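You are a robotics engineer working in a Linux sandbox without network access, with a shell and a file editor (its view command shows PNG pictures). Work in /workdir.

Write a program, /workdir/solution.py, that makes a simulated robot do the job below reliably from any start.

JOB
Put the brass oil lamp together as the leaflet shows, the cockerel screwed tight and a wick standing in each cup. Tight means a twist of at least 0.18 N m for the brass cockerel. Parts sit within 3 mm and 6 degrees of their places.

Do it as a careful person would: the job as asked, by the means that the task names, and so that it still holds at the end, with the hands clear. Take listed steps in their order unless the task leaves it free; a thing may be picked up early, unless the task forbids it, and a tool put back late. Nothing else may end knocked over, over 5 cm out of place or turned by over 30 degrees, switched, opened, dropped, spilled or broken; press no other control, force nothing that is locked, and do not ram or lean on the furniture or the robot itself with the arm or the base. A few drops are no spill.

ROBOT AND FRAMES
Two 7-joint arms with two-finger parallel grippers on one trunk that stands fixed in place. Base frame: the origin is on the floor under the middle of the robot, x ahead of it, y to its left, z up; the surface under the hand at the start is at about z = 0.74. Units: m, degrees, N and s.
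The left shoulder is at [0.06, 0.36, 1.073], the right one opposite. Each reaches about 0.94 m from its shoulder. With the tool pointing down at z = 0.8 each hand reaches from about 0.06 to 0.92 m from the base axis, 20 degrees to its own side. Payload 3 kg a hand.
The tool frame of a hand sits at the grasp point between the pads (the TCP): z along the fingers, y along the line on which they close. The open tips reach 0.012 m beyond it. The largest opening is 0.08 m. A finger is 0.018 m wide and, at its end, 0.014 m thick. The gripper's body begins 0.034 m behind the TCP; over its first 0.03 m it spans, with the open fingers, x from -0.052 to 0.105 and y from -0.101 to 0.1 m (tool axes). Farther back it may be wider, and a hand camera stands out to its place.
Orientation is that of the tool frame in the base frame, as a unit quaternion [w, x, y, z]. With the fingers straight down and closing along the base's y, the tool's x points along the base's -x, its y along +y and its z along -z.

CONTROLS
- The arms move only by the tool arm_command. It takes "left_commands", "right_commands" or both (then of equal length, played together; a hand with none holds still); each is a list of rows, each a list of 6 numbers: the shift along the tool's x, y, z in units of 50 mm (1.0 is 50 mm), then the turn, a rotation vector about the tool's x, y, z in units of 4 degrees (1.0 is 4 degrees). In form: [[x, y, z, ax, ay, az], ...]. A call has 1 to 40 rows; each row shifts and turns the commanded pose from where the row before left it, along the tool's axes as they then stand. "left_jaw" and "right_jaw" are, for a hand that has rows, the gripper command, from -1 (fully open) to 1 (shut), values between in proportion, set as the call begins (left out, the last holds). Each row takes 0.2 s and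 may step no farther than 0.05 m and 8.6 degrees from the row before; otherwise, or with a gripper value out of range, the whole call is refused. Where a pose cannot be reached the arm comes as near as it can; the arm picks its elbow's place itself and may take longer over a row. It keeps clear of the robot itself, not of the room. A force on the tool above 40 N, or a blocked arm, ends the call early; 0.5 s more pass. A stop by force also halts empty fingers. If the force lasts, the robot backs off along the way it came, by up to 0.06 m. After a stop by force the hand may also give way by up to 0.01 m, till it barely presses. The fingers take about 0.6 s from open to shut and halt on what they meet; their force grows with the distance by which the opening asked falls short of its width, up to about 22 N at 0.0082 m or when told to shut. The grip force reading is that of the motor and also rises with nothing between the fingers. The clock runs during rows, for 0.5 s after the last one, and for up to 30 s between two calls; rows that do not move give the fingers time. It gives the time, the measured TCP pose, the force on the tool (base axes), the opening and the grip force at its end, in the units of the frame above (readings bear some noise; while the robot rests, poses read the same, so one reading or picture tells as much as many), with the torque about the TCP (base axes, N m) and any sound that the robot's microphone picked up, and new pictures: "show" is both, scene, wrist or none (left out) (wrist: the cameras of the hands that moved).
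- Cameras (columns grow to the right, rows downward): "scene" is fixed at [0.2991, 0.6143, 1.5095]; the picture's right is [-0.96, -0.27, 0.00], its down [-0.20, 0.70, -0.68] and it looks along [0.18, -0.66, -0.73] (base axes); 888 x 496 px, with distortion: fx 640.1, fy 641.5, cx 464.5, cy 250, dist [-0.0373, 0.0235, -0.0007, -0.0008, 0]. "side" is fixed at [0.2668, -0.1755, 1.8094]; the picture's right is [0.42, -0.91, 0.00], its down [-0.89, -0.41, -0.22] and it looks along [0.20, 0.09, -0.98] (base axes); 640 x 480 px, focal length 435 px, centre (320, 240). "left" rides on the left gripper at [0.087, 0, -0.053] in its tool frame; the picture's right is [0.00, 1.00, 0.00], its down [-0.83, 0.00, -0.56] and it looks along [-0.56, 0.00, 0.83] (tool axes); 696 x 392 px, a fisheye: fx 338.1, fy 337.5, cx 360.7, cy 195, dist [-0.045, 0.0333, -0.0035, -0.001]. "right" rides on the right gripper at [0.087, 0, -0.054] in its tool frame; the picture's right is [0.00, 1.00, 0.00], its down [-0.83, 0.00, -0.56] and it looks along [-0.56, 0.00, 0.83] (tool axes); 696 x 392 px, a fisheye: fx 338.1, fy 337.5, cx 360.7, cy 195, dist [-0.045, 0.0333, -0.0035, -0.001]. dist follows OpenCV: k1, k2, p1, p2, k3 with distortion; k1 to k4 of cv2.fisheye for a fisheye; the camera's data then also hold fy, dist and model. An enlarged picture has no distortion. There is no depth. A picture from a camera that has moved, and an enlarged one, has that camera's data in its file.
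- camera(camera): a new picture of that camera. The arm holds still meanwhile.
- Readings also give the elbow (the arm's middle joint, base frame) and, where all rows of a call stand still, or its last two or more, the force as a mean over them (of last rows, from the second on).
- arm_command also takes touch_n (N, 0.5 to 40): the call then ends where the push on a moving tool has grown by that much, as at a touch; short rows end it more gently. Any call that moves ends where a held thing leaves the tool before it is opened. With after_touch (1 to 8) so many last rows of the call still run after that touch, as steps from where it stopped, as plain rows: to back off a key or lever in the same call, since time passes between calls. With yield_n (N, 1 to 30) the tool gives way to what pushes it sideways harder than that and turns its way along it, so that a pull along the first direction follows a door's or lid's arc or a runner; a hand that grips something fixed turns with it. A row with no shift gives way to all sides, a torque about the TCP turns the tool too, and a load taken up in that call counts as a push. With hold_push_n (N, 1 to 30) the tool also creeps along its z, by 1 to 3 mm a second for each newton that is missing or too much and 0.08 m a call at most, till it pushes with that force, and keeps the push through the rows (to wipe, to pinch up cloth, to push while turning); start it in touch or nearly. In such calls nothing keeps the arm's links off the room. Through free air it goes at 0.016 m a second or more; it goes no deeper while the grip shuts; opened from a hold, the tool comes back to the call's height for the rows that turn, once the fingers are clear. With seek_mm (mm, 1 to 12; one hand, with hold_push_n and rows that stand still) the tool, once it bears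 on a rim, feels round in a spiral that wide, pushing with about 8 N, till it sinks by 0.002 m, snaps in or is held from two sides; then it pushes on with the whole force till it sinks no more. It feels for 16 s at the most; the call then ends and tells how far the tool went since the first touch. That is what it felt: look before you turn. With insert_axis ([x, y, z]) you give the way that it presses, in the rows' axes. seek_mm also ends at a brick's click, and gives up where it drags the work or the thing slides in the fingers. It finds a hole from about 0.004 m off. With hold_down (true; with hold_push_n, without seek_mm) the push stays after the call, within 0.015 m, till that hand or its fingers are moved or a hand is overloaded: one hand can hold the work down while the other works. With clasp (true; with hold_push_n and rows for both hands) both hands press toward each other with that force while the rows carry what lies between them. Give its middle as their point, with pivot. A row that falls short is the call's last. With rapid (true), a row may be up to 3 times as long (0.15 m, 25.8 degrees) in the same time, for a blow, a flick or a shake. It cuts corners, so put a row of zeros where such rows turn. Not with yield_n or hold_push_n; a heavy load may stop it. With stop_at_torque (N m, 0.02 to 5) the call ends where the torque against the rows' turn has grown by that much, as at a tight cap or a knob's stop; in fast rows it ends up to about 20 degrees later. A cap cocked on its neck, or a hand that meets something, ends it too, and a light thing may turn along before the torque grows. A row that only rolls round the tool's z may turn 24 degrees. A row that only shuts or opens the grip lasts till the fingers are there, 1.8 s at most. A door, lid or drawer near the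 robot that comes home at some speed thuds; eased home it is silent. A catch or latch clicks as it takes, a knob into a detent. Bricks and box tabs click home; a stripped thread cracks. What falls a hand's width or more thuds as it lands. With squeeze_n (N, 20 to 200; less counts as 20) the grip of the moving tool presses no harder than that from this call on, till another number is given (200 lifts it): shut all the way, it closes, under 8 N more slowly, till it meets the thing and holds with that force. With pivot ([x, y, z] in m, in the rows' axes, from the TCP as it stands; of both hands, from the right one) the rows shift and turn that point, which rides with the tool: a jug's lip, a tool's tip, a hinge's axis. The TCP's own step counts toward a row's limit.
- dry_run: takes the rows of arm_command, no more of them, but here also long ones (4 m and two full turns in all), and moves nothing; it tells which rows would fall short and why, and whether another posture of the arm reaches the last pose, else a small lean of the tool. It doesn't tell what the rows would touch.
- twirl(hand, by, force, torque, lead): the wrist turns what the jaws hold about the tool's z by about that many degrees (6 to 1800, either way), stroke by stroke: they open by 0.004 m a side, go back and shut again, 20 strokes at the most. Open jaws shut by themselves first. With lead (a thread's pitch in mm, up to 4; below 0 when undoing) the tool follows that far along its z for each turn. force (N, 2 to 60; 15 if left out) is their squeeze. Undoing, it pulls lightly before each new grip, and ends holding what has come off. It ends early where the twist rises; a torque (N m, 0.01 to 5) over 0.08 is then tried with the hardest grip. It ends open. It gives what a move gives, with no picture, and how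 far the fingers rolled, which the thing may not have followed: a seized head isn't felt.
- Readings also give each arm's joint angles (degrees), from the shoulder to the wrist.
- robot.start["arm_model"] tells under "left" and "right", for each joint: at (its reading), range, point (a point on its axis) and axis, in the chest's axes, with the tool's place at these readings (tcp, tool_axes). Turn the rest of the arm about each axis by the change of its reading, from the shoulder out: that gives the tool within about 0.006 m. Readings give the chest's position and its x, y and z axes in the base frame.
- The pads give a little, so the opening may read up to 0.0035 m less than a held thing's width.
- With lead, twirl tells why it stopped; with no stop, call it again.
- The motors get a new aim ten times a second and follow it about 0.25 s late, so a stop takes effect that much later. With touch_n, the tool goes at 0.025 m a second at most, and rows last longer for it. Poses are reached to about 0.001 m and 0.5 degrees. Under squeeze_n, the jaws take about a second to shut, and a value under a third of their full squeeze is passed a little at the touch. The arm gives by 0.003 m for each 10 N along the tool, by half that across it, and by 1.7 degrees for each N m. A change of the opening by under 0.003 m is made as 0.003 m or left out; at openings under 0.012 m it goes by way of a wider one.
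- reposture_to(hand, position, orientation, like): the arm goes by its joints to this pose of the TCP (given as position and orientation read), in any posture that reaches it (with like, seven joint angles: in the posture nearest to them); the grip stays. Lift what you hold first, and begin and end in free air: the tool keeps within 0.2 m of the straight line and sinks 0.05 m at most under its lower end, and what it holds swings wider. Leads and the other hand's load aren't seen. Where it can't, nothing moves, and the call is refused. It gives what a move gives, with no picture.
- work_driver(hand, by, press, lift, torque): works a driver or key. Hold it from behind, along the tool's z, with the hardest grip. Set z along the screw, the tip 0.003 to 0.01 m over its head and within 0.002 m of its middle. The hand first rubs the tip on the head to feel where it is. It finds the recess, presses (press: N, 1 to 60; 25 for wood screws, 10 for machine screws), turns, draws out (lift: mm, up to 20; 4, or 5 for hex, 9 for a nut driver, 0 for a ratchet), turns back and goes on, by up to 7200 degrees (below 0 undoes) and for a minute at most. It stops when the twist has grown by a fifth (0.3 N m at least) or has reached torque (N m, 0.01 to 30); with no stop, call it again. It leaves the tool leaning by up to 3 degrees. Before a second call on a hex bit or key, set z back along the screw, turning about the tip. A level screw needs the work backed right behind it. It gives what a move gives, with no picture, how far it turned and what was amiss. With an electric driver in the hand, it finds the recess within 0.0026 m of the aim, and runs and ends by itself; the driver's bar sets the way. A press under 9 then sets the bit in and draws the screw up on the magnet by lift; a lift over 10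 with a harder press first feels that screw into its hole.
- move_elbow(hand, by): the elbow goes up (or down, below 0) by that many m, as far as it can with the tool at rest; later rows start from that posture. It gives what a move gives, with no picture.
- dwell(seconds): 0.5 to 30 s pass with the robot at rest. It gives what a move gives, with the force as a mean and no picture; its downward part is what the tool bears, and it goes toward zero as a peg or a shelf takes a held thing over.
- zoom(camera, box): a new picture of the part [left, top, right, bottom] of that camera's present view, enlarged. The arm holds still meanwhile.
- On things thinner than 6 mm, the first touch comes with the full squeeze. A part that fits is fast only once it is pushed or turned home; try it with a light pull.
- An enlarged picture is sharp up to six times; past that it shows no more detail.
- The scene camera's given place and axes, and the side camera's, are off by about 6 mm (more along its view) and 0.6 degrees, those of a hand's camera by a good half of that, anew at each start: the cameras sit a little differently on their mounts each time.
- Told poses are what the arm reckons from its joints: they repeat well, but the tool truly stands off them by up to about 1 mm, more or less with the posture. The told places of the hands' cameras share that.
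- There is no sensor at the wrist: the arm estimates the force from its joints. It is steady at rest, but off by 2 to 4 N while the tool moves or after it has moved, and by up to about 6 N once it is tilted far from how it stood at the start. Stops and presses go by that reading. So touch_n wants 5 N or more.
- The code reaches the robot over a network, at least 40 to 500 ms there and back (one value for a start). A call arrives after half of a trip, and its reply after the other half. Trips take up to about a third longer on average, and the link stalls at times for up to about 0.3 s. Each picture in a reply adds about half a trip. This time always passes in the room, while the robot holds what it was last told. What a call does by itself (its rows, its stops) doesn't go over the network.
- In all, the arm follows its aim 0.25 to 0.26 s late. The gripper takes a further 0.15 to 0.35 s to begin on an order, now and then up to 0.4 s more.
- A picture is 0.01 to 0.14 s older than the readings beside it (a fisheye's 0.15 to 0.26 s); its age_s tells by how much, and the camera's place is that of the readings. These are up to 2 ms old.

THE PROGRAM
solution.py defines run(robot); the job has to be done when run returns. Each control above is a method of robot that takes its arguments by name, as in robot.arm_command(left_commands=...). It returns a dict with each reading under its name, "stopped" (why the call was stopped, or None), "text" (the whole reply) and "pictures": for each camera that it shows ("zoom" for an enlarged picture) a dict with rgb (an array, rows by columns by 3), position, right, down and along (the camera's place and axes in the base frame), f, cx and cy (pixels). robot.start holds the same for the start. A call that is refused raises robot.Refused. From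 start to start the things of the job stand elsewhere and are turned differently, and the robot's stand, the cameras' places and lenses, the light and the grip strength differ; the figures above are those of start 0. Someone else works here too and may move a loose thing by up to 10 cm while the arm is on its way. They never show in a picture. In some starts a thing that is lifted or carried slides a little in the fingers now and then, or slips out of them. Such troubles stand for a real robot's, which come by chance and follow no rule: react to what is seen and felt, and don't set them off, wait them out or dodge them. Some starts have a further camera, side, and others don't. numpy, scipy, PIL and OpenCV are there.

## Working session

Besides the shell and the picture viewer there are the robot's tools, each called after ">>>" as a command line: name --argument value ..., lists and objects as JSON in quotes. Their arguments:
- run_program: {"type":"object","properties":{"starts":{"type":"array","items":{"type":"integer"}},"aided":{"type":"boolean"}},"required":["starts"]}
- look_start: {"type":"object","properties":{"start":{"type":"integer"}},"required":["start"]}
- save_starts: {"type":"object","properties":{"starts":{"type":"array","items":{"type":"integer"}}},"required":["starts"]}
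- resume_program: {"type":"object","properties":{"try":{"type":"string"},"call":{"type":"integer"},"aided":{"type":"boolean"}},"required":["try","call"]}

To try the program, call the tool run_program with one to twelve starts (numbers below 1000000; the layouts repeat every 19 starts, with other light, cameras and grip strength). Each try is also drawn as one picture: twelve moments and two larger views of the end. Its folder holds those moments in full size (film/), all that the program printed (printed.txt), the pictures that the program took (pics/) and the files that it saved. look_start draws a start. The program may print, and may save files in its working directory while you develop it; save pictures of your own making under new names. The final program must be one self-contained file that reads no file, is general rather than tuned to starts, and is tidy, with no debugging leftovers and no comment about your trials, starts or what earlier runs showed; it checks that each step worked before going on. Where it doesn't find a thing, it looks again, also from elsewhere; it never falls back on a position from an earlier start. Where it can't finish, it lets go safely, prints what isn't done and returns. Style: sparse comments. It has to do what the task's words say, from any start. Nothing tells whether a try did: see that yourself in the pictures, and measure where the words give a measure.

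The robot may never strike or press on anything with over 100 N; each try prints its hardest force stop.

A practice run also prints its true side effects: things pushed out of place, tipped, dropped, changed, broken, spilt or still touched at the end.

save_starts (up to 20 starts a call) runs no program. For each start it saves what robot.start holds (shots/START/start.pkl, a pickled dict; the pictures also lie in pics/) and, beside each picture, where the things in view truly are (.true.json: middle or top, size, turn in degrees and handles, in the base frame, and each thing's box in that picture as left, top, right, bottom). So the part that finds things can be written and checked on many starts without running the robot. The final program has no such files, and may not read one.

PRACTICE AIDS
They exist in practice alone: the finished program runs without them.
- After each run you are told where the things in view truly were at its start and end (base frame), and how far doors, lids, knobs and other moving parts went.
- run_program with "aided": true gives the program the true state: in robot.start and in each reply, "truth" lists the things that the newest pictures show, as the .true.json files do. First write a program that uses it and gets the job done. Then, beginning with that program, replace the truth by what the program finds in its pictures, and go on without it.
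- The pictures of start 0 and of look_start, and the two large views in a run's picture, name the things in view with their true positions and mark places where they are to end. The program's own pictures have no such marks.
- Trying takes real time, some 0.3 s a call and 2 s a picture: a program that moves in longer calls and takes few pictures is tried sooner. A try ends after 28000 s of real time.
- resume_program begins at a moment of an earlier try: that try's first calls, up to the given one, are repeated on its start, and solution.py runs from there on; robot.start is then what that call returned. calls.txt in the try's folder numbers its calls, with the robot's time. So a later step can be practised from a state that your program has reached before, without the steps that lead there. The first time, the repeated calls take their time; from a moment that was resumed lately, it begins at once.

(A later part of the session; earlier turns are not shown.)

```bash
cd /workdir; cat src/j_job.py
```

```text
# ---------------------------------------------------------------- the job

MOST_STEPS, MOST_SETBACKS = 120, 20


class Job:
    def __init__(self, robot):
        self.arms = Arms(robot)
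        self.bench = Bench(self.arms)
        self.planner = self.bench.planner
        self.handler = Handler(self.arms, self.bench)
        self.surveyed, self.sited, self.set_aside = False, False, False
        self.tried, self.setbacks = None, 0

    def station(self, part, lamp_shape, without=(), yaws=None):
        others = [piece for other in self.bench.loose if other not in (part, *without) for piece in other.shape]
        return Station(part, self.planner.room, others + lamp_shape, yaws)

    def access(self, part, lamp_shape, without=()):
        return max(self.planner.access(self.station(part, lamp_shape, without), any_grips(part)))

    def goals(self, kind, lamp):
        return [station_on(lamp, place, self.planner.room) for place in range(len(PLACES))
                if PLACES[place][0] == kind and place not in lamp.fitted]

    def free_spots(self, part, site):
        """Points of the table where the part could stand, away from the lamp's way to its site; the best come first."""
        planner, spots = self.planner, []
        here, there = self.bench.lamp.pose[:3, 3], site.pose[:3, 3]
        for spot in planner.spots(part.radius + 0.02, 0.03):
            room = min(off_line(spot, here, there)[0] - 0.11, planner.clearance(spot, spot) - 0.03,
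                       *[norm(spot - p.pose[:3, 3]) - p.radius - 0.06 * p.fallen
                         for p in self.bench.loose if p is not part])
            if room - part.radius > 0.02:
                spots.append((norm(spot[:2] - (0.45, 0)) - 2 * min(room - part.radius, 0.05), spot))
        return [spot for _, spot in sorted(spots, key=lambda pair: pair[0])]

    def resting(self, part, spot, rest=UPRIGHT, yaws=ALL_ROUND):
        return self.station(Part(part.kind, frame(spot), rest), self.bench.lamp.shape(), [part], yaws)

    def way_aside(self, part, site):
        """A way to a spot from which the part can later be fitted, with the lesser ease of the two moves."""
        if part.fallen:
            return self.way_up(part, site)
        source, goals, grips = self.station(part, self.bench.lamp.shape()), self.goals(part.kind, site), any_grips(part)
        limit = min(max(self.planner.access(source, grips)), 0.8)
        standing_then = site.finished() if part.kind not in ("bulbous stem", "crown") else site.shape()
        best = None
        for spot in self.free_spots(part, site)[:40 * (limit > 0)]:
            later = self.station(Part(part.kind, frame(spot)), standing_then, [part], ALL_ROUND)
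            onward = [way for goal in goals if (way := self.planner.way(later, goal, FITTING_GRIPS[part.kind]))]
            if not onward:
                continue
            flat = [yaw_of(onward[0].take) + turn for turn in (0, 180, -15, 165, 15, 195)]
            goal = self.resting(part, spot, yaws=flat if part.kind == "cockerel" else ALL_ROUND)
            if way := self.planner.way(source, goal, grips):
                eases = [step.ease for step in onward]
                way.ease = min(way.ease, (max(eases) + sum(eases) / len(goals)) / 2)
                best = way if best is None or way.ease > best.ease else best
                if best.ease >= limit:
                    break
        return best

    def way_up(self, part, site):
        """A way that stands a fallen part up or turns it well over; failing that, one to where there is room for it."""
        planner, source, grips = self.planner, self.station(part, self.bench.lamp.shape()), any_grips(part)
        turning = [grip for grip in grips
                   if lean(most_upright(part.kind, grip)) < max(RIGHTS_ITSELF, lean(part.rest) - 78)]
        spots = self.free_spots(part, site)[:25]
        for grip, spot in itertools.product([g for g in turning if max(planner.access(source, [g])) > 0.25], spots):
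            way = planner.way(source, self.resting(part, spot, most_upright(part.kind, grip)), [grip])
            if way and way.ease > 0.4:
                return way
        for spot in spots if turning else []:
            later = self.resting(part, spot, part.rest)
            yaws = [yaw for yaw in ALL_ROUND
                    if any(planner.ease(hand, later, later.tool(turning[0], yaw), 0.6) for hand in HANDS)]
            way = yaws and planner.way(source, self.resting(part, spot, part.rest, yaws), grips)
            if way:
                return way

    def within_reach(self, hand, station, tool):
        sweep = [tool @ frame(z=turn) for turn in range(60, station.sweep + 1, 60)]
        if self.arms.reaches(hand, [approach(tool)[0], tool, *sweep]):
            return True
        self.planner.barred.append((hand, tool))
        return False

    def follow(self, way):
        """Carries a part along the way; False if the plan has to be made again first."""
        if not all(self.within_reach(way.hand, *end) for end in ((way.source, way.take), (way.goal, way.leave))):
            return False
        self.tried = way.hand, way.take
        if not self.handler.take(way):
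            return False
        self.tried = way.hand, way.leave
        if way.goal.place is None:
            self.handler.stand(way.hand, way.leave)
        else:
            self.handler.fit(way.hand, way.goal, way.leave)
        self.tried = None
        self.surveyed &= not way.source.part.fallen
        return True

    def site_at(self, spot, wanted, leaving):
        """The lamp at the spot, if it can be built there and its rod leaves the parts near it within reach."""
        site = self.planner.lamp_at(spot, wanted)
        near = [p for p in self.bench.loose if p not in leaving and norm(p.pose[:3, 3] - spot) < 0.22]
        if site and all(self.access(p, site.shape(), leaving) >= min(wanted, 0.7 * self.access(p, [])) for p in near):
            return site

    def choose_site(self):
        """Leaves the foot where it is if the lamp can be built there, else clears a way and moves it."""
        bench, planner = self.bench, self.planner
        here = bench.lamp.pose[:3, 3].copy()
        site = self.site_at(here, 0.3, [])
        if site:
            bench.lamp.pose[:3, :3], self.sited = site.pose[:3, :3], True
            return

        def in_way(spot):
            return [part for part in bench.loose
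                    if off_line(part.pose[:3, 3], here, spot)[0] < RADIUS["foot"] + part.radius + 0.012]

        spots = [spot for spot in planner.spots(0.08, 0.03)
                 if planner.clearance(spot, spot) > 0.17 and planner.clearance(here, spot) > 0.07
                 and max(norm((spot - shoulder)[:2]) for shoulder in SHOULDER.values()) < 0.74 and spot[0] > 0.4]
        for spot in sorted(spots, key=lambda s: norm(s - here) + sum(0.05 + p.radius for p in in_way(s)))[:25]:
            site = self.site_at(spot, 0.55, in_way(spot))
            grip = site and self.foot_grip(spot)
            if grip and all(self.access(p, bench.lamp.shape()) for p in in_way(spot)):
                for part in in_way(spot):
                    self.clear_away(part, site)
                self.tried = grip
                self.handler.move_foot(*grip, spot)
                bench.lamp.pose[:3, :3], self.sited = site.pose[:3, :3], True
                return
        site = planner.lamp_at(here, LEAST_EASE)
        if site is None:
            raise Setback("there is no room to build the lamp")
        bench.lamp.pose[:3, :3], self.sited = site.pose[:3, :3], True

    def foot_grip(self, spot):
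        foot = self.bench.lamp.part(FOOT)
        source, goal = self.station(foot, []), self.station(Part("foot", frame(spot)), [])
        grips = []
        for hand, grip in itertools.product(HANDS, FITTING_GRIPS["foot"]):
            ease, take = self.planner.stance(hand, source, grip)
            if ease:
                leave = shifted(take, spot - foot.pose[:3, 3])
                grips.append((min(ease, self.planner.ease(hand, goal, leave)), hand, take))
        ease, *grip = max(grips, key=lambda entry: entry[0], default=(0,))
        return grip if ease > FAIR_EASE else None

    def clear_away(self, part, site):
        for _ in range(6):
            way = self.way_aside(part, site)
            if way is None:
                break
            if self.follow(way):
                return
        raise Setback(f"the {part.kind} cannot be moved out of the way")

    def make_room(self):
        """Moves the parts that the crown would put out of reach."""
        lamp = self.bench.lamp
        for part in [p for p in self.bench.loose if p.kind != "crown" and apart(p.pose, lamp.pose) < 0.25]:
            later = self.access(part, lamp.finished())
            if later < FAIR_EASE and (way := self.way_aside(part, lamp)) and way.ease > 1.3 * later:
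                self.clear_away(part, lamp)
        self.set_aside = True

    def fit_next(self):
        lamp = self.bench.lamp
        kind = PLACES[lamp.open_places()[0]][0]
        parts = [part for part in self.bench.loose if part.kind == kind]
        if not parts:
            raise Setback(f"no {kind} is in sight")
        sources = [self.station(part, lamp.shape()) for part in parts if not part.fallen]
        way = sources and self.planner.best_way(sources, self.goals(kind, lamp))
        for part in parts:
            if not way or way.ease < FAIR_EASE:
                detour = self.way_aside(part, lamp)
                way = detour if detour and (not way or detour.ease > 1.5 * way.ease) else way
        if way:
            self.follow(way)
        elif not any(self.unblock(part) or self.draw_out(part) for part in parts):
            self.planner.barred.clear()
            raise Setback(f"no hand can bring the {kind} to its place")

    def unblock(self, part):
        """Takes away a neighbour that keeps the hands off the part; False if that would not help."""
        lamp = self.bench.lamp
        near = [p for p in self.bench.loose if p is not part and apart(p.pose, part.pose) < 0.13]
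        if self.access(part, lamp.shape(), near) < self.access(part, lamp.shape()) + 0.2:
            return False
        for other in sorted(near, key=lambda p: apart(p.pose, part.pose) - self.access(part, lamp.shape(), [p])):
            if way := self.way_aside(other, lamp):
                self.follow(way)
                return True
        return False

    def draw_out(self, part):
        """Draws a part that no proper grip gets at into the open; False if that cannot be done."""
        planner, source = self.planner, self.station(part, self.bench.lamp.shape())
        source.opening = min(2 * part.radius + 0.016, 0.08)
        tools = [(hand, source.tool(grip, 0)) for grip in rough_grips(part, source.opening) for hand in HANDS]
        tools = sorted(tools, key=lambda pair: -planner.ease(pair[0], source, pair[1], LEAST_EASE))[:6]
        shifts = [spot - part.pose[:3, 3] for spot in self.free_spots(part, self.bench.lamp)]
        for shift in sorted((shift for shift in shifts if norm(shift) > 0.04), key=norm)[:20]:
            for hand, take in tools:
                clear = all(planner.ease(hand, source, shifted(take, share * shift), LEAST_EASE)
                            for share in np.linspace(0, 1, 6))
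                if clear and self.within_reach(hand, source, take):
                    self.tried, self.surveyed, self.setbacks = (hand, take), False, self.setbacks + 1
                    self.handler.draw_out(hand, source, take, shift)
                    return True
        return False

    def work_on(self, place, action):
        """Brings the hand that suits best to bear on a part that is on the lamp."""
        goal = station_on(self.bench.lamp, place, self.planner.room)
        grips = FITTING_GRIPS[goal.part.kind]
        ease, tool, hand = max(((*self.planner.stance(hand, goal, grip), hand) for grip in grips for hand in HANDS),
                               key=lambda stance: stance[0])
        if not ease:
            self.planner.barred.clear()
            raise Setback(f"no hand can get at the {goal.part.kind}")
        if self.within_reach(hand, goal, tool):
            self.tried = hand, tool
            action(hand, place, tool)
            self.tried = None

    def set_down(self, hand):
        """Stands what the hand carries on a free spot of the table."""
        load = self.arms.loads[hand]
        grip, part = inv(load.pose), Part(load.kind, frame())
        for spot in self.free_spots(part, self.bench.lamp):
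            goal = self.resting(part, spot, most_upright(load.kind, grip))
            ease, leave = self.planner.stance(hand, goal, grip)
            if ease > FAIR_EASE and self.within_reach(hand, goal, leave):
                self.tried = hand, leave
                return self.handler.stand(hand, leave)
        raise Setback(f"there is no room to set the {load.kind} down")

    def inspect(self):
        """Looks the finished lamp over from above; False if a wick needs setting right."""
        bench = self.bench
        hand = next(bench.tour(bench.lamp.pose[:3, 3] + 0.12 * UP, (32, 20)))
        for place in sorted(bench.lamp.fitted)[:-len(RINGS) - 1:-1]:
            bench.confirm(hand, place)
        return not bench.lamp.off_centre

    def take_stock(self):
        self.bench.take_stock()
        self.surveyed = True
        if CROWN not in self.bench.lamp.fitted:
            self.sited = self.set_aside = False

    def advance(self):
        """Does the next thing; True once the lamp is finished and checked."""
        lamp = self.bench.lamp
        if self.arms.loads:
            self.set_down(*self.arms.loads)
        elif not self.surveyed:
            self.take_stock()
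        elif not self.sited:
            self.choose_site()
        elif lamp.open_places() == [CROWN] and not self.set_aside:
            self.make_room()
        elif COCKEREL in lamp.fitted and not lamp.tight:
            self.work_on(COCKEREL, self.handler.screw_on)
        elif lamp.off_centre:
            self.work_on(min(lamp.off_centre), self.handler.centre_wick)
        elif lamp.open_places():
            self.fit_next()
        else:
            return self.inspect()
        return False

    def retire(self):
        if self.arms.loads:
            self.set_down(*self.arms.loads)
        for hand in HANDS:
            self.arms.park(hand)
        return True

    def attempt(self, step):
        """The step's result, or None after a setback, from which the hands then draw back."""
        self.tried = None
        try:
            return step()
        except Exception as setback:
            print(f"Setback: {setback}.")
            self.planner.barred += [self.tried] * bool(self.tried)
            self.surveyed, self.setbacks = False, self.setbacks + 1
            self.handler.withdraw()


def run(robot):
    job, done = Job(robot), False
    for _ in range(MOST_STEPS):
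        done = job.attempt(job.advance)
        if done or job.setbacks >= MOST_SETBACKS:
            break
    for _ in range(5):
        if job.attempt(job.retire):
            break
    if not done:
        lamp = job.bench.lamp
        left = [kind for place, (kind, _) in enumerate(PLACES) if place not in lamp.fitted]
        print("Not done:", ", ".join(left + ["tightening"] * (not lamp.tight)) or "the last check")
```

```bash
cd /workdir; cat src/h_bench.py; cat dev/lab.py; cat dev/tail.py
```

```text
# ---------------------------------------------------------------- what stands where

# Left hand's x, y, yaw and tilt; the right hand mirrors it.
SURVEY = [(0.42, 0.45, -45, 10), (0.38, 0.19, 0, 15), (0.60, 0.19, 0, 15), (0.70, 0.45, -80, 10)]
SEEN, CLEARLY_SEEN, PLAINLY_SEEN = 0.38, 0.45, 0.6
SURE_FROM_AFAR = {"cockerel": 0.7}
SURE_FROM_NEAR = {"wick": 0.68, "cup": 0.56}
ALLOWED_OFF = {"wick": 0.002, "cockerel": 0.008}
AS_IT_IS = range(0, 1, 8)


def standing(view, shape, pose, reach, screens=(), headings=None):
    """Fits an upright shape within `reach` of the pose, turned by about one of the headings (a range)."""
    step, turn = np.clip(reach / 10, 0.001, 0.0016), headings.step / 2 if headings else 0
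    search = [span(reach, step)] * 2 + [span(1, 0.5) if turn else [0]]
    fits = [locate(view, shape, lambda x: shifted(pose, (*x[:2], 0)) @ frame(z=heading + turn * x[2]),
                   (reach, reach, 1), search, screens, 800 * step) for heading in headings or [0]]
    return max(fits, key=lambda fit: fit[1])


def leaning(view, part, screens):
    """Fits a lying part anew, free to tip and roll since it may lean on something."""
    half = HEIGHT[part.kind] / 2 * UP
    middle, attitude = carry(part.rest, half), frame() @ part.rest
    attitude[:3, 3] = 0

    def pose_of(x):
        return part.pose @ frame(middle + x[2:5], z=x[5], y=x[0]) @ attitude @ frame(-half, z=x[1])

    rolls = span(32, 8) if part.kind == "cockerel" else [0]
    return lying_at(part.kind, *locate(view, SHAPES[part.kind], pose_of, (8, 10, 0.004, 0.004, 0.002, 5),
                                       [span(12, 4), rolls] + [span(0.004, 0.001)] * 2, screens))


def shows_sink(view, pose):
    match = Match(view, SINK, lambda _: inv(view.pose) @ pose @ frame(HEIGHT["ribbed stem"] * UP))
    return match.lay(None) and match.score(None) > SEEN


def any_way(view, part, reach, screens):
    """The best fit near the part; where it does not plainly rest as was thought, it may rest in any way."""
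    fits = []
    for rest in [part.rest] + [rest for rest in (UPRIGHT, *FALLEN[part.kind]) if rest is not part.rest]:
        fit = Part(part.kind, frame(), rest)
        fit.pose, fit.strength = standing(view, fit.shape, part.pose, reach, screens, fit.headings)
        fits.append(fit)
        if fit.strength > (0.65 if fit.kind in STACK else 0.8):
            return fit
    free = [leaning(view, fit, screens) for fit in fits if fit.lying]
    return max(fits + free, key=lambda fit: fit.strength + 0.05 * (fit in fits) + 0.07 * (fit is fits[0]))


def spread_over(poses, count):
    return [poses[i] for i in np.unique(np.linspace(0, len(poses) - 1, count).round().astype(int))] if poses else []


class Bench:
    def __init__(self, arms):
        self.arms, self.lamp, self.loose = arms, Lamp(frame()), []
        self.planner = Planner()
        self.calibrated, self.doubted, self.surveys, self.mapped = set(), [], 0, False

    def survey(self):
        """Wide pictures of the table, from somewhat other places each time."""
        arms, shots = self.arms, []
        dx, dy, turn = np.array([0.04, 0.03, 20]) * np.sin(np.array([2.4, 0.9, 4.1]) * self.surveys)
        self.surveys += 1
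        for x, y, yaw, tilt in SURVEY:
            arms.go_both({hand: tool_at((x + dx, side * (y + abs(dy)), 1.1), side * (yaw + turn), tilt)
                          for hand, side in SIDE.items()})
            shots += [(arms.look(hand), arms.in_the_way(hand)) for hand in HANDS]
        return shots

    def take_stock(self):
        overviews = []
        for _ in range(2):
            shots = self.survey()
            fresh = [Overview(view) for view, _ in shots]
            self.find_lamp(fresh)
            for overview, (_, own) in zip(fresh, shots):
                overview.ignore(own)
                overview.ignore(self.lamp.shape())
            overviews += fresh
            self.find_loose(overviews)
            if not self.missing():
                break
        if not self.mapped:
            for overview, part in itertools.product(overviews, self.loose):
                overview.ignore(part.shape)
            self.planner.room = Surroundings(overviews, self.loose + [self.lamp.part(p) for p in self.lamp.fitted])
            self.mapped = not self.missing()

    def find_lamp(self, overviews):
        bases = agreed(overviews, "foot")
        if not bases:
            raise Setback("the foot is not in sight")
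        self.lamp.pose[:3, 3] = max(bases, key=lambda base: base.strength).pose[:3, 3]
        if len(self.calibrated) == len(HANDS):
            self.sight_lamp()
        for hand in HANDS:
            if hand not in self.calibrated:
                self.calibrate(hand)

    def wanted(self):
        """How many of each kind should lie about."""
        used = [PLACES[place][0] for place in self.lamp.fitted]
        return {kind: count - used.count(kind) for kind, count in COUNT.items() if count > used.count(kind)}

    def missing(self):
        found = [part.kind for part in self.loose]
        return [kind for kind, count in self.wanted().items() if found.count(kind) < count]

    def find_loose(self, overviews):
        """Books what plainly stands about. The rest may be hard to see, on the lamp after all, or fallen."""
        known = self.loose
        upright = [part for kind in self.wanted() for part in agreed(overviews, kind)]
        for part, old in itertools.product(upright, known):
            part.strength += 0.18 * (part.kind == old.kind and not old.fallen and apart(part.pose, old.pose) < 0.008)
        sure = [part for part in upright if part.strength > SURE_FROM_AFAR.get(part.kind, 0.78)]
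        self.loose = strongest(sure, overlap, self.wanted())
        self.verify([part for part in upright if part.strength > 0.62] + known)
        self.recount()
        for overview, part in itertools.product(overviews, self.loose):
            overview.ignore(part.shape)
        self.verify([part for kind in self.missing() for rest in (UPRIGHT, *FALLEN[kind])
                     for part in agreed(overviews, kind, rest)])

    def verify(self, candidates):
        """Looks closely at the likeliest candidates; those on what was bare table come first."""
        def new(part):
            return part.kind in self.missing() and not any(
                apart(part.pose, other.pose) < 0.012 if part.lying else overlap(part, other) for other in self.loose)

        def same(a, b):
            return a.kind == b.kind and overlap(a, b)

        for part in candidates:
            part.strength -= 0.1 * sum(same(part, other) for other in self.doubted)
            if self.mapped:
                part.strength -= 0.6 * (1 - self.planner.room.table_share(part.pose[:3, 3], 0.008))
        for part in itertools.islice(filter(new, strongest([p for p in candidates if p.strength > 0.35], same)), 6):
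            looks = itertools.islice(self.tour(part.pose[:3, 3] + 0.01 * UP, (5, 20, -10)), 3)
            seen = next(filter(None, (self.close_look(hand, part, 0.02) for hand in looks)), None)
            if seen and new(seen):
                self.loose.append(seen)
            else:
                self.doubted.append(part)

    def recount(self):
        """Looks at the open places from two sides while parts for them are missing."""
        lamp, looks = self.lamp, self.tour(self.lamp.pose[:3, 3] + 0.12 * UP, (20, 10, -10))
        for _ in range(2):
            places = [place for place in lamp.open_places() if PLACES[place][0] in self.missing()]
            if places and (hand := next(looks, None)):
                for place in places:
                    self.judge(place, self.examine(hand, place))

    def calibrate(self, hand):
        """Finds how the hand's camera sits on its mount, from the foot seen from all round."""
        arms, foot = self.arms, self.lamp.part(FOOT)
        shape, views, offsets = SHAPES["foot"], [], []
        for pose in spread_over(arms.viewpoints(hand, foot.pose[:3, 3] + 0.09 * UP, (10, -10, 25, 40)), 4):
            arms.travel(hand, pose)
            view = arms.zoom(hand, foot.shape, 0.02)
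            seen, score = locate(view, shape, lambda x: shifted(foot.pose, x), (0.02, 0.02, 0.01),
                                 [span(0.018, 0.002)] * 2 + [span(0.006, 0.003)], blur_mm=1.5)
            if score > CLEARLY_SEEN:
                views.append(view)
                offsets.append((seen - foot.pose)[:3, 3])
        if len(views) < 3:
            raise Setback("the foot is not where it was seen")
        rows = np.vstack([np.c_[np.eye(3)[:, :2], -view.told[:3, :3]] for view in views])
        first = np.linalg.solve(rows.T @ rows + np.diag([0, 0, 0.01, 0.01, 0.01]), rows.T @ np.concatenate(offsets))
        misses = np.concatenate(offsets) - rows @ first

        def placing(told, index):
            """x holds the foot's shift, the mount, and how far the arm stood off its told pose at each view."""
            return lambda x: inv(told @ twist(x[2:8])) @ shifted(foot.pose, (*x[:2], 0) + x[8 + 3 * index:][:3])

        x, _ = refine([Match(view, shape, placing(view.told, index)) for index, view in enumerate(views)],
                      [*first, 0, 0, 0, *misses], [0.02] * 2 + [0.005] * 3 + [0.008] * 3 + [0.0006] * len(misses),
                      (1.5, 1, 1, 0.7, 0.5, 0.4, 0.4, 0.4, 0.4))
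        if np.abs(x[8:]).max() > 0.003:
            raise Setback("the foot has moved")
        self.lamp.pose[:2, 3] += x[:2]
        arms.mount[hand][:] = x[2:8]
        self.calibrated.add(hand)

    def tour(self, point, tilts):
        """Brings one hand after another to places from which it sees the point."""
        for hand in sorted(HANDS, key=lambda h: norm(point - SHOULDER[h])):
            poses = spread_over(self.arms.viewpoints(hand, point, tilts), 5)
            for pose in sorted(poses, key=lambda p: mismatch(p, self.arms.tool(hand))[1])[:3]:
                self.arms.travel(hand, pose)
                yield hand

    def fit_lamp(self, hand, reach, headings):
        lamp = self.lamp
        view = self.arms.zoom(hand, lamp.shape(), reach)
        pose, score = standing(view, placed(lamp.shape(), inv(lamp.pose)), lamp.pose, reach,
                               self.arms.in_the_way(hand), headings if CROWN in lamp.fitted else None)
        if score > SEEN:
            lamp.pose = pose
        return score > SEEN

    def sight_lamp(self):
        for hand in self.tour(self.lamp.pose[:3, 3] + 0.1 * UP, (10, -10, 25)):
            if self.fit_lamp(hand, 0.016, range(-36, 36, 12)):
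                return
        raise Setback("the lamp is not where it was seen")

    def around(self, hand, part):
        """What may hide some of a loose part from the hand's camera."""
        others = [piece for other in self.loose if other is not part for piece in other.shape]
        return others + self.arms.in_the_way(hand) + (self.lamp.shape() if part.kind != "foot" else [])

    def close_look(self, hand, part, reach):
        """The loose part as the hand's camera shows it, or None."""
        view = self.arms.zoom(hand, part.shape, reach + 0.002)
        seen = any_way(view, part, reach, self.around(hand, part))
        if seen.kind == "ribbed stem" and not seen.lying:
            seen.rest = settled(seen.kind, FLIP) if shows_sink(view, seen.pose) else UPRIGHT
        return seen if seen.strength > SURE_FROM_NEAR.get(part.kind, SEEN) else None

    def sight_loose(self, hand, part):
        seen = self.close_look(hand, part, 0.012)
        if seen is None:
            self.doubted.append(part)
            raise Setback(f"the {part.kind} is not where it was seen")
        return seen

    def still_there(self, hand, part):
        view = self.arms.zoom(hand, part.shape, 0.005)
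        _, score = locate(view, placed(SHAPES[part.kind], part.rest), lambda x: shifted(part.pose, x), [0.002] * 3,
                          [span(0.002, 0.001)] * 3, self.around(hand, part))
        return score > SEEN

    def seat(self, hand, goal):
        """Where the origin of a part belongs at the station, by a close look at what is to bear it."""
        lamp = self.lamp
        if goal.part.kind in STACK:
            found = self.fit_lamp(hand, 0.005, AS_IT_IS)
        else:
            found = self.fit_bearer(hand, self.zoom_place(hand, goal.place), goal.place)
        if not found:
            raise Setback(f"the place for the {goal.part.kind} is not as it was seen")
        return np.array([*lamp.part(goal.place).pose[:2, 3], goal.part.pose[2, 3]])

    def zoom_place(self, hand, place):
        part = self.lamp.part(place)
        cup = self.lamp.part(bearer(place)).shape if part.kind == "wick" else []
        return self.arms.zoom(hand, part.shape + cup, 0.007)

    def fit_bearer(self, hand, view, place):
        """Shifts the lamp's pose so that the ring or cup under the place lies as the picture shows it."""
        lamp, under = self.lamp, self.lamp.part(bearer(place))
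        screens = lamp.shape(but=bearer(place)) + self.arms.in_the_way(hand)
        pose, score = standing(view, SHAPES[under.kind], under.pose, 0.006, screens)
        if score > CLEARLY_SEEN:
            lamp.pose = shifted(lamp.pose, (pose - under.pose)[:3, 3])
        return score > CLEARLY_SEEN

    def examine(self, hand, place):
        """The part at its place as the hand's camera shows it, or None."""
        view, kind = self.zoom_place(hand, place), PLACES[place][0]
        if kind == "wick" and not self.fit_bearer(hand, view, place):
            return None
        screens = self.lamp.shape(but=place) + self.arms.in_the_way(hand)
        headings = {CROWN: range(-36, 36, 12), COCKEREL: range(0, 360, 20)}.get(place)
        reach = 0.012 if kind == "wick" else 0.008
        pose, score = standing(view, SHAPES[kind], self.lamp.part(place).pose, reach, screens, headings)
        return Part(kind, pose) if score > (SEEN if kind in STACK else PLAINLY_SEEN) else None

    def judge(self, place, seen):
        """Books the place as filled or not. A wick off the middle of its cup fills it, but is to be set right."""
        lamp = self.lamp
        lamp.fitted.discard(place)
        lamp.off_centre.discard(place)
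        if seen is None:
            return False
        if apart(seen.pose, lamp.part(place).pose) > ALLOWED_OFF.get(seen.kind, 0.004):
            if seen.kind != "wick":
                return False
            lamp.off_centre.add(place)
        lamp.fitted.add(place)
        if place == CROWN:
            lamp.pose = shifted(seen.pose, -STACK["crown"] * UP)
        if place == COCKEREL:
            lamp.beak = bearing((inv(lamp.pose) @ seen.pose)[:, 0])
        return True

    def confirm(self, hand, place):
        """Checks a place, from elsewhere too if need be."""
        looks = itertools.chain([hand], self.tour(self.lamp.part(place).pose[:3, 3] + 0.02 * UP, (25, 10, -10)))
        if not self.judge(place, next(filter(None, (self.examine(hand, place) for hand in looks)), None)):
            raise Setback(f"the {PLACES[place][0]} is not in its place")



_MAX_SETBACKS = 14
def _run(robot):
    job = Job(robot); b = job.bench; job.take_stock()
    rng = np.random.default_rng(int(abs(b.lamp.pose[0, 3]) * 1e7)); res = []
    for kind in _LAB:
        ways = []
        for part in [p for p in b.loose if p.kind == kind and not p.fallen]:
            src = job.station(part, b.lamp.shape()); grip = tool_at(HOLD[kind][0] * UP, 0, -28)
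            spots = job.free_spots(part, b.lamp)[:12]; rng.shuffle(spots)
            for spot in spots[:4]:
                yaws = list(rng.permutation(np.arange(0, 360, 15))[:8])
                w = job.planner.way(src, job.resting(part, spot, settled(kind, frame(y=84)), yaws), [grip])
                if w and w.ease > .6: ways.append(w); break
            if ways: break
        if not ways: res.append(kind[:3] + ':skip'); continue
        _log('LAB lay', kind); n0 = len(_S['set']); steps = 0
        job.attempt(lambda: job.follow(ways[0])); job.surveyed = False
        for _ in range(14):
            if job.arms.loads: job.attempt(lambda: job.set_down(*job.arms.loads)); continue
            if not job.surveyed: job.attempt(job.take_stock); continue
            down = [p for p in b.loose if p.fallen]
            if not down:
                p = min((p for p in b.loose if p.kind == kind), key=lambda p: norm(p.pose[:2, 3] - ways[0].goal.part.pose[:2, 3])) if kind in ('ribbed stem',) else None
                if p is None: break
                h = next(b.tour(p.pose[:3, 3], (5, 20))); s = b.close_look(h, p, .012)
                if not s or not s.fallen: break
                p.pose, p.rest = s.pose, s.rest; continue
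            w = job.way_up(down[0], b.lamp)
            if not w: res.append('noway'); break
            steps += bool(job.attempt(lambda: job.follow(w)))
        res.append(f"{kind[:3]}:{steps}/{len(_S['set']) - n0}")
    job.attempt(job.retire); print(*res)


# ================================================================ DEV ONLY
import time as _time, pickle as _pickle, traceback as _tb, sys as _sys
_LOG = open('log.txt', 'w'); _S = {'n': 0, 't': 0, 'truth': [], 'fits': [], 'known': [], 'set': [], 'job': None}
_NAME = {'lamp foot': 'foot', 'five-armed crown': 'crown', 'brass cockerel': 'cockerel', 'oil cup': 'cup', 'cotton wick': 'wick', 'bulbous stem': 'bulbous stem', 'ribbed stem': 'ribbed stem'}
def _log(*a): print(f"[{_S['n']} {_S['t']:.0f}s]", *a, file=_LOG, flush=True)
def _mm(v): return '(' + ' '.join('%.1f' % (x * 1000) for x in v) + ')'
def _p(T): return '(%.3f %.3f %.3f y%.0f t%.0f)' % (*T[:3, 3], yaw_of(T), np.degrees(np.arcsin(T[2, 0])))
def _near(kind, at):
    c = [t for t in _S['truth'] if _NAME.get(t['name']) == kind]
    if not c: return ''
    def base(t):
        p = np.array([*t['centre'][:2], t['foot_top_z'][0]])
        return p - 0.0065 * toward(t['yaw'] + 90) if kind == 'crown' else p
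    t = min(c, key=lambda t: norm(base(t) - at))
    return f"err{_mm(at - base(t))} tilt{t['tilt']}"
class _Proxy:
    def __init__(s, r): s.r = r; s.start = r.start; s.Refused = r.Refused
    def __getattr__(s, name):
        def call(**kw):
            _S['n'] += 1
            out = getattr(s.r, name)(**kw)
            _S['t'] = out.get('time', _S['t'])
            if name == 'move_elbow': _log('   elbow', kw['hand'], out[kw['hand'] + '_elbow'], out['stopped'] or '')
            if out.get('truth') and out.get('pictures'):
                _S['truth'] = out['truth']
                for t in out['truth']:
                    if t['name'] in _NAME and not any(k['name'] == t['name'] and norm(np.subtract(k['centre'], t['centre'])) < 0.003 and abs(k['tilt'] - t['tilt']) < 4 for k in _S['known']):
                        _S['known'].append(t)
                        if _S['n'] > 14 and (t['foot_top_z'][0] < 0.75 or (t['tilt'] > 4 and t['centre'][2] < 1.0)): _log('   TRUTH new', t['name'], t['centre'], 'tilt', t['tilt'], t['foot_top_z'])
            if name == 'arm_command':
                o = {k: v for k, v in kw.items() if 'commands' not in k and 'jaw' not in k}
                h = 'left' if 'left_commands' in kw else 'right'
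                snd = [(k, v) for k, v in out.items() if 'sound' in k or 'hear' in k or 'micro' in k]
                if 'insert_axis' in o: del o['insert_axis']
                if out['stopped'] or 'seek_mm' in o or 'stop_at_torque' in o or snd:
                    _log('   arm', h, o, out[h + '_position'], 'F', out[h + '_ft_force'], 'Mz', out[h + '_moment'][2], 'gap', out[h + '_finger_gap'], (out['stopped'] or '').split('): ')[-1][:40], snd or '', [l for l in out['text'].split('\n') if 'seek' in l or 'felt' in l] if 'seek_mm' in o else '')
            if name == 'dry_run' and 'fall short' in out['text']: _log('   dry', out['text'][:200])
            return out
        return call
def _kind(shape): return next((k for k, v in SHAPES.items() if len(v) == len(shape) and v[0][0] is shape[0][0]), 'lamp')
_locate = locate
def locate(view, shape, pose_of, spread, search, screens=(), blur_mm=0.8):
    pose, score = _locate(view, shape, pose_of, spread, search, screens, blur_mm)
    kind = _kind(shape)
    _S['fits'].append((_S['n'], kind, score, pose, pose_of(np.zeros(len(spread))), view.mount.copy(), [(_PIECES.index(p) if p in _PIECES else None, T) for p, T in screens], [(_PIECES.index(p), T) for p, T in shape]))
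    return pose, score
_PIECES = list({id(p): p for v in SHAPES.values() for p, _ in v}.values())
_standing = standing
def standing(view, shape, pose, reach, screens=(), headings=None):
    t0 = _time.process_time(); out, score = _standing(view, shape, pose, reach, screens, headings)
    kind = _kind(shape)
    _log(f"   fit {kind}{'' if lean(shape[0][1]) < 1 else '/%.0f' % lean(shape[0][1])} s={score:.2f} d{_mm((out - pose)[:2, 3])} turn {bearing((inv(pose) @ out)[:, 0]):.1f}", _near('foot' if kind == 'lamp' else kind, out[:3, 3]), '%.1fs' % (_time.process_time() - t0))
    return out, score
def _wrap(cls, name, before=None, after=None):
    f = getattr(cls, name); static = isinstance(cls.__dict__[name], staticmethod)
    def g(*a, **k):
        if before: _log(name, before(*a, **k))
        t0 = _time.process_time(); out = f(*a, **k)
        if after: _log('  ', name, '->', after(out, *a, **k), '%.1fs' % (_time.process_time() - t0))
        return out
    setattr(cls, name, staticmethod(g) if static else g)
_wrap(Handler, 'take', lambda s, w: f"{w.source.part.kind} {w.hand} ease {w.ease:.2f} {_p(w.take)} -> place {w.goal.place} {_p(w.leave)}")
_wrap(Handler, 'grasp', None, lambda o, s, h, k, T: f"gap {s.arms.gap(h)} off{_mm((s.arms.tool(h) - T)[:3, 3])} grip {s.arms.now[h + '_grip_force']}")
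_cl = Handler.sight_load
def _sight_load(s, h):
    l = s.arms.loads[h]; p0 = l.pose.copy(); n = len(_S['fits']); o = _cl(s, h); T = s.arms.tool(h)
    _log('   load', l.kind, o, f"took d{_mm((l.pose - p0)[:3, 3])} sw {mismatch(l.pose, p0)[1]:.1f} {_near(l.kind, (T @ l.pose)[:3, 3])}", *[f"| s={F[2]:.2f} d{_mm((inv(T) @ F[3] - p0)[:3, 3])} sw {mismatch(inv(T) @ F[3], p0)[1]:.1f}" for F in _S['fits'][n:]])
    return o
Handler.sight_load = _sight_load
_tu = Handler.turn
def _turn(s, h, deg, per, **o):
    out = _tu(s, h, deg, per, **o)
    if not o: _S.setdefault('steps', []).append('%.2f/%.1f' % (s.arms.torque(h), s.arms.gap(h) * 1000))
    return out
Handler.turn = _turn
_ts = Bench.take_stock
def _take_stock(s):
    _ts(s)
    if not _S.get('dumped'): _S['dumped'] = 1; _pickle.dump((s.lamp.pose, [(p.kind, p.pose) for p in s.loose], vars(s.planner.room)), open('state.pkl', 'wb'))
Bench.take_stock = _take_stock
_in = Job.inspect
def _inspect(s):
    o = _in(s)
    if o:
        h = max(HANDS, key=lambda h: apart(s.arms.tool(h), PARKED[h])); s.arms.look(h); T = [t for t in _S['truth'] if t['name'] in _NAME]
        c = np.array(next((t['centre'] for t in T if t['name'] == 'brass cockerel'), [0, 0, 0])); f = np.array(next((t['centre'] for t in T if t['name'] == 'lamp foot'), s.bench.lamp.pose[:3, 3]))
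        cups = [t for t in T if t['name'] == 'oil cup']; wicks = [t for t in T if t['name'] == 'cotton wick']
        _log('END', *[f"{t['name'][-4:]} z{t['foot_top_z'][0]} t{t['tilt']}" for t in T if t not in cups + wicks],
             '| cups', *[f"r{norm((t['centre'] - f)[:2]) * 1000:.0f} z{t['foot_top_z'][0]} t{t['tilt']}," for t in cups],
             '| wicks', *[f"d{min([norm(np.subtract(t['centre'], k['centre'])[:2]) for k in cups] or [0]) * 1000:.1f} z{t['foot_top_z'][0]} t{t['tilt']}," for t in wicks])
    return o
Job.inspect = _inspect
_wrap(Bench, 'still_there', None, lambda o, s, h, p: f"{p.kind} s={_S['fits'][-1][2]:.2f} d{_mm(((inv(s.arms.tool(h)) @ (_S['fits'][-1][3] - p.pose)))[:3, 3])}")
_wrap(Handler, 'lower', None, lambda o, s, h, T, *a, **k: f"off{_mm((s.arms.tool(h) - T)[:3, 3])} F {s.arms.now[h + '_ft_force']} gap {s.arms.gap(h)}")
_wrap(Handler, 'tighten', None, lambda o, s, h: f"{o} slack {np.median(s.slack or [9]):.2f} left {s.bench.lamp.thread_left * 1000:.2f} " + ' '.join(_S.pop('steps')))
_ja = Arms.jaws
def _jaws(s, h, gap):
    before, g = s.torque(h), s.gap(h); _ja(s, h, gap)
    if gap and 0.007 < g < 0.016: _log('   opened', h, 'Mz %.2f -> %.2f' % (before, s.torque(h)), 'F', s.now[h + '_ft_force'])
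Arms.jaws = _jaws
_wrap(Handler, 'centre_wick', lambda s, h, p, T: f"{h} {p} {_p(T)}")
_wrap(Handler, 'screw_on', lambda s, h, p, T: f"{h} {p} {_p(T)}")
_wrap(Handler, 'move_foot', lambda s, h, T, spot: f"{h} {_p(T)} -> {spot}")
_wrap(Bench, 'calibrate', None, lambda o, s, h: f"{h} {_mm(s.arms.mount[h][:3])} {np.degrees(s.arms.mount[h][3:]).round(2)} " + _near('foot', s.lamp.pose[:3, 3]))
_wrap(Bench, 'find_loose', None, lambda o, s, ov: f"missing {s.missing()} " + ' '.join(f"{p.kind[:3]}{'/%.0f' % lean(p.rest) if p.fallen else ''}:{p.strength:.2f}({p.pose[0, 3]:.3f},{p.pose[1, 3]:.3f})" for p in s.loose))
_wrap(Bench, 'examine', None, lambda o, s, h, p: f"{p} {o and round(apart(o.pose, s.lamp.part(p).pose) * 1000, 1)}")
_wrap(Job, 'site_at', None, lambda o, s, spot, w, l: f"{spot.round(3)} {o and round(bearing(o.pose[:, 0]))}")
_wrap(Job, 'way_aside', None, lambda o, s, p, site: f"{p.kind} {p.pose[:2, 3].round(3)} {o and (round(o.ease, 2), o.goal.part.pose[:2, 3].round(2))}")
_wrap(Planner, 'best_way', None, lambda o, *a: o and round(o.ease, 2))
_wrap(Job, 'inspect', None, lambda o, s: _S.update(done=o) or o)
_wrap(Bench, 'close_look', None, lambda o, s, h, p, r: f"{p.kind} r{r} from {p.strength:.2f}/{lean(p.rest):.0f} ({p.pose[0, 3]:.3f},{p.pose[1, 3]:.3f}) " + (f"{o.strength:.2f}/{lean(o.rest):.0f} " if o else 'None ') + _near(p.kind, (o or p).pose[:3, 3]))
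_wrap(Job, 'unblock', None, lambda o, s, p: f"{p.kind} {o}")
_wrap(Job, 'draw_out', None, lambda o, s, p: f"{p.kind} {o}")
_wrap(Handler, 'draw_out', lambda s, h, src, T, shift: f"{h} {_p(T)} {_mm(shift)}")
_wrap(Handler, 'stand', None, lambda o, s, h, T: f"{s.bench.loose[-1].pose[:2, 3].round(3)}")
_DROP = {}
_tk = Handler.take
def _take(s, way):
    ok = _tk(s, way); kind = way.source.part.kind
    if 'rng' not in _S: _S['rng'] = np.random.default_rng(int(abs(s.bench.lamp.pose[0, 3]) * 1e7))
    rng = _S['rng']
    if ok and way.goal.place is not None and (kind, way.goal.place) not in _S.setdefault('dropped', []) and rng.random() < _DROP.get(kind, 0):
        _S['dropped'].append((kind, way.goal.place)); a, h = s.arms, way.hand
        T = shifted(a.tool(h), rng.uniform(-.04, .02) * UP)
        if kind != 'crown': T = tool_at(T[:3, 3], yaw_of(T), rng.uniform(-20, 30))
        a.play({h: a.rows(h, [T])})
        a.play({h: a.rows(h, [shifted(a.tool(h), .04 * UP)])}, 0.07); a.loads.pop(h)
        _log('DROPPED', kind, _p(T)); s.arms.play({h: [STILL] * 10}); raise Setback('dev drop ' + kind)
    return ok
Handler.take = _take
_gr = Handler.grasp
def _grasp(s, h, p, T):
    try: _gr(s, h, p, T)
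    except Setback: _log('   grasp failed gap', s.arms.gap(h), 'off' + _mm((s.arms.tool(h) - T)[:3, 3]), 'low %.1f' % ((lowest(s.arms.tool(h)) - TABLE) * 1000)); raise
Handler.grasp = _grasp
def _init(s, *a):
    Exception.__init__(s, *a); _log('SETBACK', *a); _S['set'] += [a[0][:60]] * ('dev drop' not in a[0])
    if len(_S['set']) > _MAX_SETBACKS: raise SystemExit('too many setbacks')
Setback.__init__ = _init
_MAX_SETBACKS = 7
_wd = Handler.withdraw
def _withdraw(s):
    if not isinstance(_sys.exc_info()[1], Setback): _log('BUG', _tb.format_exc()[-900:]); _S['set'].append('bug')
    if len(_S['set']) > _MAX_SETBACKS: raise SystemExit('too many setbacks')
    _wd(s)
Handler.withdraw = _withdraw
_run = run
def run(robot):
    try:
        _run(_Proxy(robot))
    except BaseException:
        _log(_tb.format_exc()[-900:]); print(_tb.format_exc()[-60:])
    _pickle.dump(_S['fits'], open('fits.pkl', 'wb'))
    print('DONE' if _S.get('done') else 'FAILED', _S['n'], 'calls', _S['t'], 's')
```

```bash
cd /workdir; cat src/f_arms.py; sed -n 1,80p src/d_survey.py; ls runs | tail -20; cat dev/show.py
```

```text
# ---------------------------------------------------------------- moving and looking

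TRAVEL, LOOKOUT = 1.07, 1.045
PARKED = {hand: tool_at((0.33, 0.56 * side, 1.10), 0) for hand, side in SIDE.items()}
STILL = [0.0] * 6


class Setback(Exception):
    """A step did not go as planned."""


def overhead(hand, tool):
    """The tool at travelling height, drawn toward the shoulder as far as the arm needs."""
    high = shifted(tool, max(TRAVEL - tool[2, 3], 0) * UP)
    posture = Posture(hand, high)
    return shifted(high, 1.05 * min(STRETCH[1] - 0.03 - posture.stretch, 0) * toward(posture.outward))


def leg(hand, start, end):
    """Poses a row apart from start to end, turning the way round that the wrist allows."""
    turn = Posture(hand, end).yaw - Posture(hand, start).yaw
    rest = Rotation.from_matrix((inv(start) @ frame(z=-turn) @ end)[:3, :3]).as_rotvec()
    way = end[:3, 3] - start[:3, 3]
    count = int(max(norm(way) / 0.045, np.hypot(turn, np.degrees(norm(rest))) / 7.8)) + 1
    poses = []
    for share in np.arange(1, count + 1) / count:
        poses.append(frame(z=turn * share) @ start @ twist([0, 0, 0, *(rest * share)]))
        poses[-1][:3, 3] = start[:3, 3] + way * share
    return poses


def route(hand, start, end):
    across = leg(hand, overhead(hand, start), overhead(hand, end))
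    return [overhead(hand, pose) for pose in (start, *across[4:-2:5], end)] + [end]


def rows_through(poses):
    steps = [inv(a) @ b for a, b in zip(poses, poses[1:])]
    return [np.r_[step[:3, 3] / 0.05, Rotation.from_matrix(step[:3, :3]).as_rotvec(degrees=True) / 4].tolist()
            for step in steps]


class Arms:
    def __init__(self, robot):
        self.robot, self.now = robot, robot.start
        self.mount = {hand: np.zeros(6) for hand in HANDS}
        self.camera = {}
        self.loads = {}  # by hand: the part that it carries, in the tool's frame

    def tool(self, hand):
        pose = frame(self.now[f"{hand}_position"])
        pose[:3, :3] = Rotation.from_quat(np.roll(self.now[f"{hand}_orientation"], -1)).as_matrix()
        return pose

    def gap(self, hand):
        return self.now[f"{hand}_finger_gap"]

    def torque(self, hand):
        return self.now[f"{hand}_moment"][2]

    def in_the_way(self, hand):
        """What of its own the hand's camera sees."""
        load = self.loads.get(hand)
        return placed(fingers(self.gap(hand)) + (load.shape if load else []), self.tool(hand))

    def play(self, rows, gap=None, **options):
        """Plays each hand's rows and lets the arms settle; False if something stopped them."""
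        count = max(map(len, rows.values())) + 1
        if gap is not None:
            options.update({f"{hand}_jaw": float(np.clip(1 - gap / 0.04, -1, 1)) for hand in rows})
        for first in range(0, count, 40):
            self.now = self.robot.arm_command(**options, **{
                f"{hand}_commands": (own + [STILL] * count)[:count][first:first + 40] for hand, own in rows.items()})
            if self.now["stopped"]:
                return False
        return True

    def rows(self, hand, stops):
        poses = [self.tool(hand)]
        for stop in stops:
            poses += leg(hand, poses[-1], stop)
        return rows_through(poses)

    def reach(self, hand, *stops, within=0.002, touch=7):
        """Goes slowly through the stops; False if it ends short of the last, at a touch or at the arm's limit."""
        untouched = self.play({hand: self.rows(hand, stops)}, touch_n=touch)
        return mismatch(self.tool(hand), stops[-1])[0] < (0.006 if untouched else within)

    def go(self, hand, *stops, **options):
        if not self.play({hand: self.rows(hand, stops)}, **options):
            raise Setback(self.now["stopped"])
        if not alike(self.tool(hand), stops[-1], 0.012, 4):
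            raise Setback(f"the {hand} arm fell short")

    def go_both(self, ends):
        if not self.play({hand: self.rows(hand, route(hand, self.tool(hand), end)) for hand, end in ends.items()}):
            raise Setback(self.now["stopped"])

    def jaws(self, hand, gap):
        self.play({hand: []}, gap)

    def park(self, hand):
        if apart(self.tool(hand), PARKED[hand]) > 0.02:
            self.go(hand, *route(hand, self.tool(hand), PARKED[hand]))

    def make_way(self, hand):
        self.park(HANDS[hand == "left"])

    def travel(self, hand, end, gap=None):
        self.make_way(hand)
        self.go(hand, *route(hand, self.tool(hand), end)[:-1], gap=gap)
        sideways = toward(Posture(hand, self.tool(hand)).outward + 90)
        if abs((self.now[f"{hand}_elbow"] - SHOULDER[hand]) @ sideways) > 0.06:
            self.now = self.robot.move_elbow(hand=hand, by=0.3)
        self.go(hand, end)

    def reaches(self, hand, stops):
        self.make_way(hand)
        poses = [self.tool(hand), *route(hand, self.tool(hand), stops[0]), *stops[1:]]
        return "fall short" not in self.robot.dry_run(**{f"{hand}_commands": rows_through(poses)})["text"]

    def look(self, hand):
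        self.now = self.now | self.robot.camera(camera=hand)
        view = View(self.now["pictures"][hand], self.mount[hand])
        self.camera[hand] = view, inv(self.tool(hand)) @ view.told
        return view

    def eye(self, hand, tool):
        return tool @ self.camera[hand][1] @ twist(self.mount[hand])

    def zoom(self, hand, shape, margin):
        view, points = self.camera[hand][0], corners_of(shape)
        points = np.vstack([points + margin * toward(side) for side in range(0, 360, 90)])
        pixels = view.lens(carry(inv(self.eye(hand, self.tool(hand))), points))
        size = np.array(view.rgb.shape[1::-1])
        low, high = np.clip([pixels.min(0) - 6, pixels.max(0) + 6], 0, size)
        half = np.clip((high - low).max() / 2, 58, size[1] / 2 - 1)
        middle = np.clip((low + high) / 2, half, size - half)
        box = [int(v) for v in (*(middle - half), *(middle + half))]
        self.now = self.now | self.robot.zoom(camera=hand, box=box)
        return View(self.now["pictures"]["zoom"], self.mount[hand])

    def viewpoints(self, hand, point, tilts):
        """Poses high over the table from which the hand's camera faces the point, in the order of their roll."""
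        poses = {}
        for yaw, tilt in itertools.product(range(0, 360, 15), tilts):
            tool = tool_at(LOOKOUT * UP, yaw, tilt)
            way, eye = self.eye(hand, tool)[:3, 2:].T
            tool = shifted(tool, point - eye - way * (point - eye)[2] / way[2])
            posture = Posture(hand, tool)
            if posture.roll_spare > 20 and STRETCH[0] + 0.06 < posture.stretch < STRETCH[1] - 0.025:
                poses.setdefault(yaw, tool)
        return sorted(poses.values(), key=lambda tool: Posture(hand, tool).yaw)
# ---------------------------------------------------------------- survey

COUNT = {"foot": 1, "bulbous stem": 1, "crown": 1, "ribbed stem": 1, "cockerel": 1, "cup": 5, "wick": 5}
RADIUS = {"foot": 0.066, "bulbous stem": 0.022, "crown": 0.082, "ribbed stem": 0.0135, "cockerel": 0.024,
          "cup": 0.022, "wick": 0.009}
HEIGHT = {"foot": 0.182, "bulbous stem": 0.056, "crown": 0.022, "ribbed stem": 0.042, "cockerel": 0.068,
          "cup": 0.022, "wick": 0.034}
SYMMETRY = {"crown": 72, "cockerel": 180}
UPRIGHT = frame()


def corners_of(shape):
    return np.vstack([carry(pose, facet) for piece, pose in shape for facet in piece.facets])


def settled(kind, turned):
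    """The part, turned like that, standing on the plane z = 0 with its middle over the origin."""
    lowest = corners_of(placed(SHAPES[kind], turned))[:, 2].min()
    return shifted(turned, (*(-turned[:2, 2] * HEIGHT[kind] / 2), -lowest))


# The ways in which a part can lie after a fall, its top tipped toward x.
FALLEN = {kind: [settled(kind, frame(y=tip, z=spin)) for tip, spin in ways] for kind, ways in {
    "bulbous stem": [(105, 0), (75, 0), (180, 0)], "crown": [(180, 0)], "ribbed stem": [(90, 0)],
    "cockerel": [(102, 90), (102, -90), (79, 180), (90, 0), (169, 180)], "cup": [(180, 0), (44, 0), (18, 0)],
    "wick": [(108, 0), (90, 0)]}.items()}


@dataclass(eq=False)
class Part:
    kind: str
    pose: np.ndarray
    rest: np.ndarray = field(default_factory=lambda: UPRIGHT)
    strength: float = 1.0

    @property
    def shape(self):
        return placed(SHAPES[self.kind], self.pose @ self.rest)

    @property
    def fallen(self):
        return lean(self.rest) > 1

    @property
    def lying(self):
        return 1 < lean(self.rest) < 179

    @property
    def radius(self):
        return max(RADIUS[self.kind], HEIGHT[self.kind] / 2 * self.lying)

    @property
    def headings(self):
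        """The turns that it takes to tell the part's own."""
        if self.lying or self.kind == "cockerel":
            return range(-80, 100 if self.kind == "ribbed stem" else 280, 20)
        return range(0, 72, 6) if self.kind == "crown" else None


def lying_at(kind, pose, strength=1.0):
    base = frame((*carry(pose, HEIGHT[kind] / 2 * UP)[:2], TABLE), z=bearing(pose[:, 2]))
    return Part(kind, base, inv(base) @ pose, strength)


def disc(radius):
    return cv2.getStructuringElement(cv2.MORPH_ELLIPSE, (2 * radius + 1,) * 2)


def silhouette(view, shape, border=6):
    """The shape's mask in the picture and the pixel at which that mask begins."""
    sizes = np.cumsum([len(facet) for piece, _ in shape for facet in piece.facets])
    pixels = np.clip(view.pixels(corners_of(shape)), -300, 1000)
    origin = np.floor(pixels.min(0)).astype(int) - border
    mask = np.zeros((pixels.max(0) - origin + border + 1).astype(int)[::-1], np.uint8)
    for facet in np.split(np.round((pixels - origin) * 8).astype(np.int32), sizes[:-1]):
        cv2.fillConvexPoly(mask, cv2.convexHull(facet), 1, shift=3)
    return mask, origin


def window(image, origin, size):
016_start65
016_start66
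016_start67
016_start68
017_start76
017_start77
017_start79
017_start82
018_start88
018_start89
018_start90
018_start91
018_start92
018_start93
018_start94
018_start95
018_start96
018_start97
018_start98
018_start99
"""show.py run call[:idx] ... -> dev/a.jpg overlay of best fit at that call"""
import sys,pickle,json,glob
sys.path.insert(0,'/workdir/dev')
from viz import *
from sheet import sheet
PIECES=list({id(p): p for v in SHAPES.values() for p, _ in v}.values())
def picture(run,n):
    calls=[int(l.split()[0]) for l in open(f'/workdir/runs/{run}/calls.txt') if l.split()[-1] in ('zoom','camera')]
    files=sorted((f for f in glob.glob(f'/workdir/runs/{run}/pics/*.png') if '/000_' not in f),key=lambda f:int(f.split('/')[-1].split('_')[0]))
    f=files[calls.index(n)]
    d=json.load(open(f[:-3]+'json'));d['rgb']=cv2.imread(f)[...,::-1].copy();return d
def fits(run): return pickle.load(open(f'/workdir/runs/{run}/fits.pkl','rb'))
def unpack(run,F):
    n,kind,score,pose,pose0,mount,scr,shape=F[:8]
    return View(picture(run,n),mount),[(PIECES[i],T) for i,T in shape],pose,[(PIECES[i],T) for i,T in scr if i is not None]
if __name__=='__main__':
    ims=[];run=None
    for a in sys.argv[1:]:
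        if 'start' in a: run=a;FF=fits(run);continue
        n,*k=a.split(':');C=[F for F in FF if F[0]==int(n) and (not k or F[1].startswith(k[0]))]
        if not C: ims.append(picture(run,int(n))['rgb'][...,::-1].copy());continue
        F=max(C,key=lambda F:F[2]);ims.append(overlay(*unpack(run,F),txt=f'{n} {F[1]} {F[2]:.2f}'))
    sheet(ims,'/workdir/dev/a.jpg',min(len(ims),3),520,520)
```

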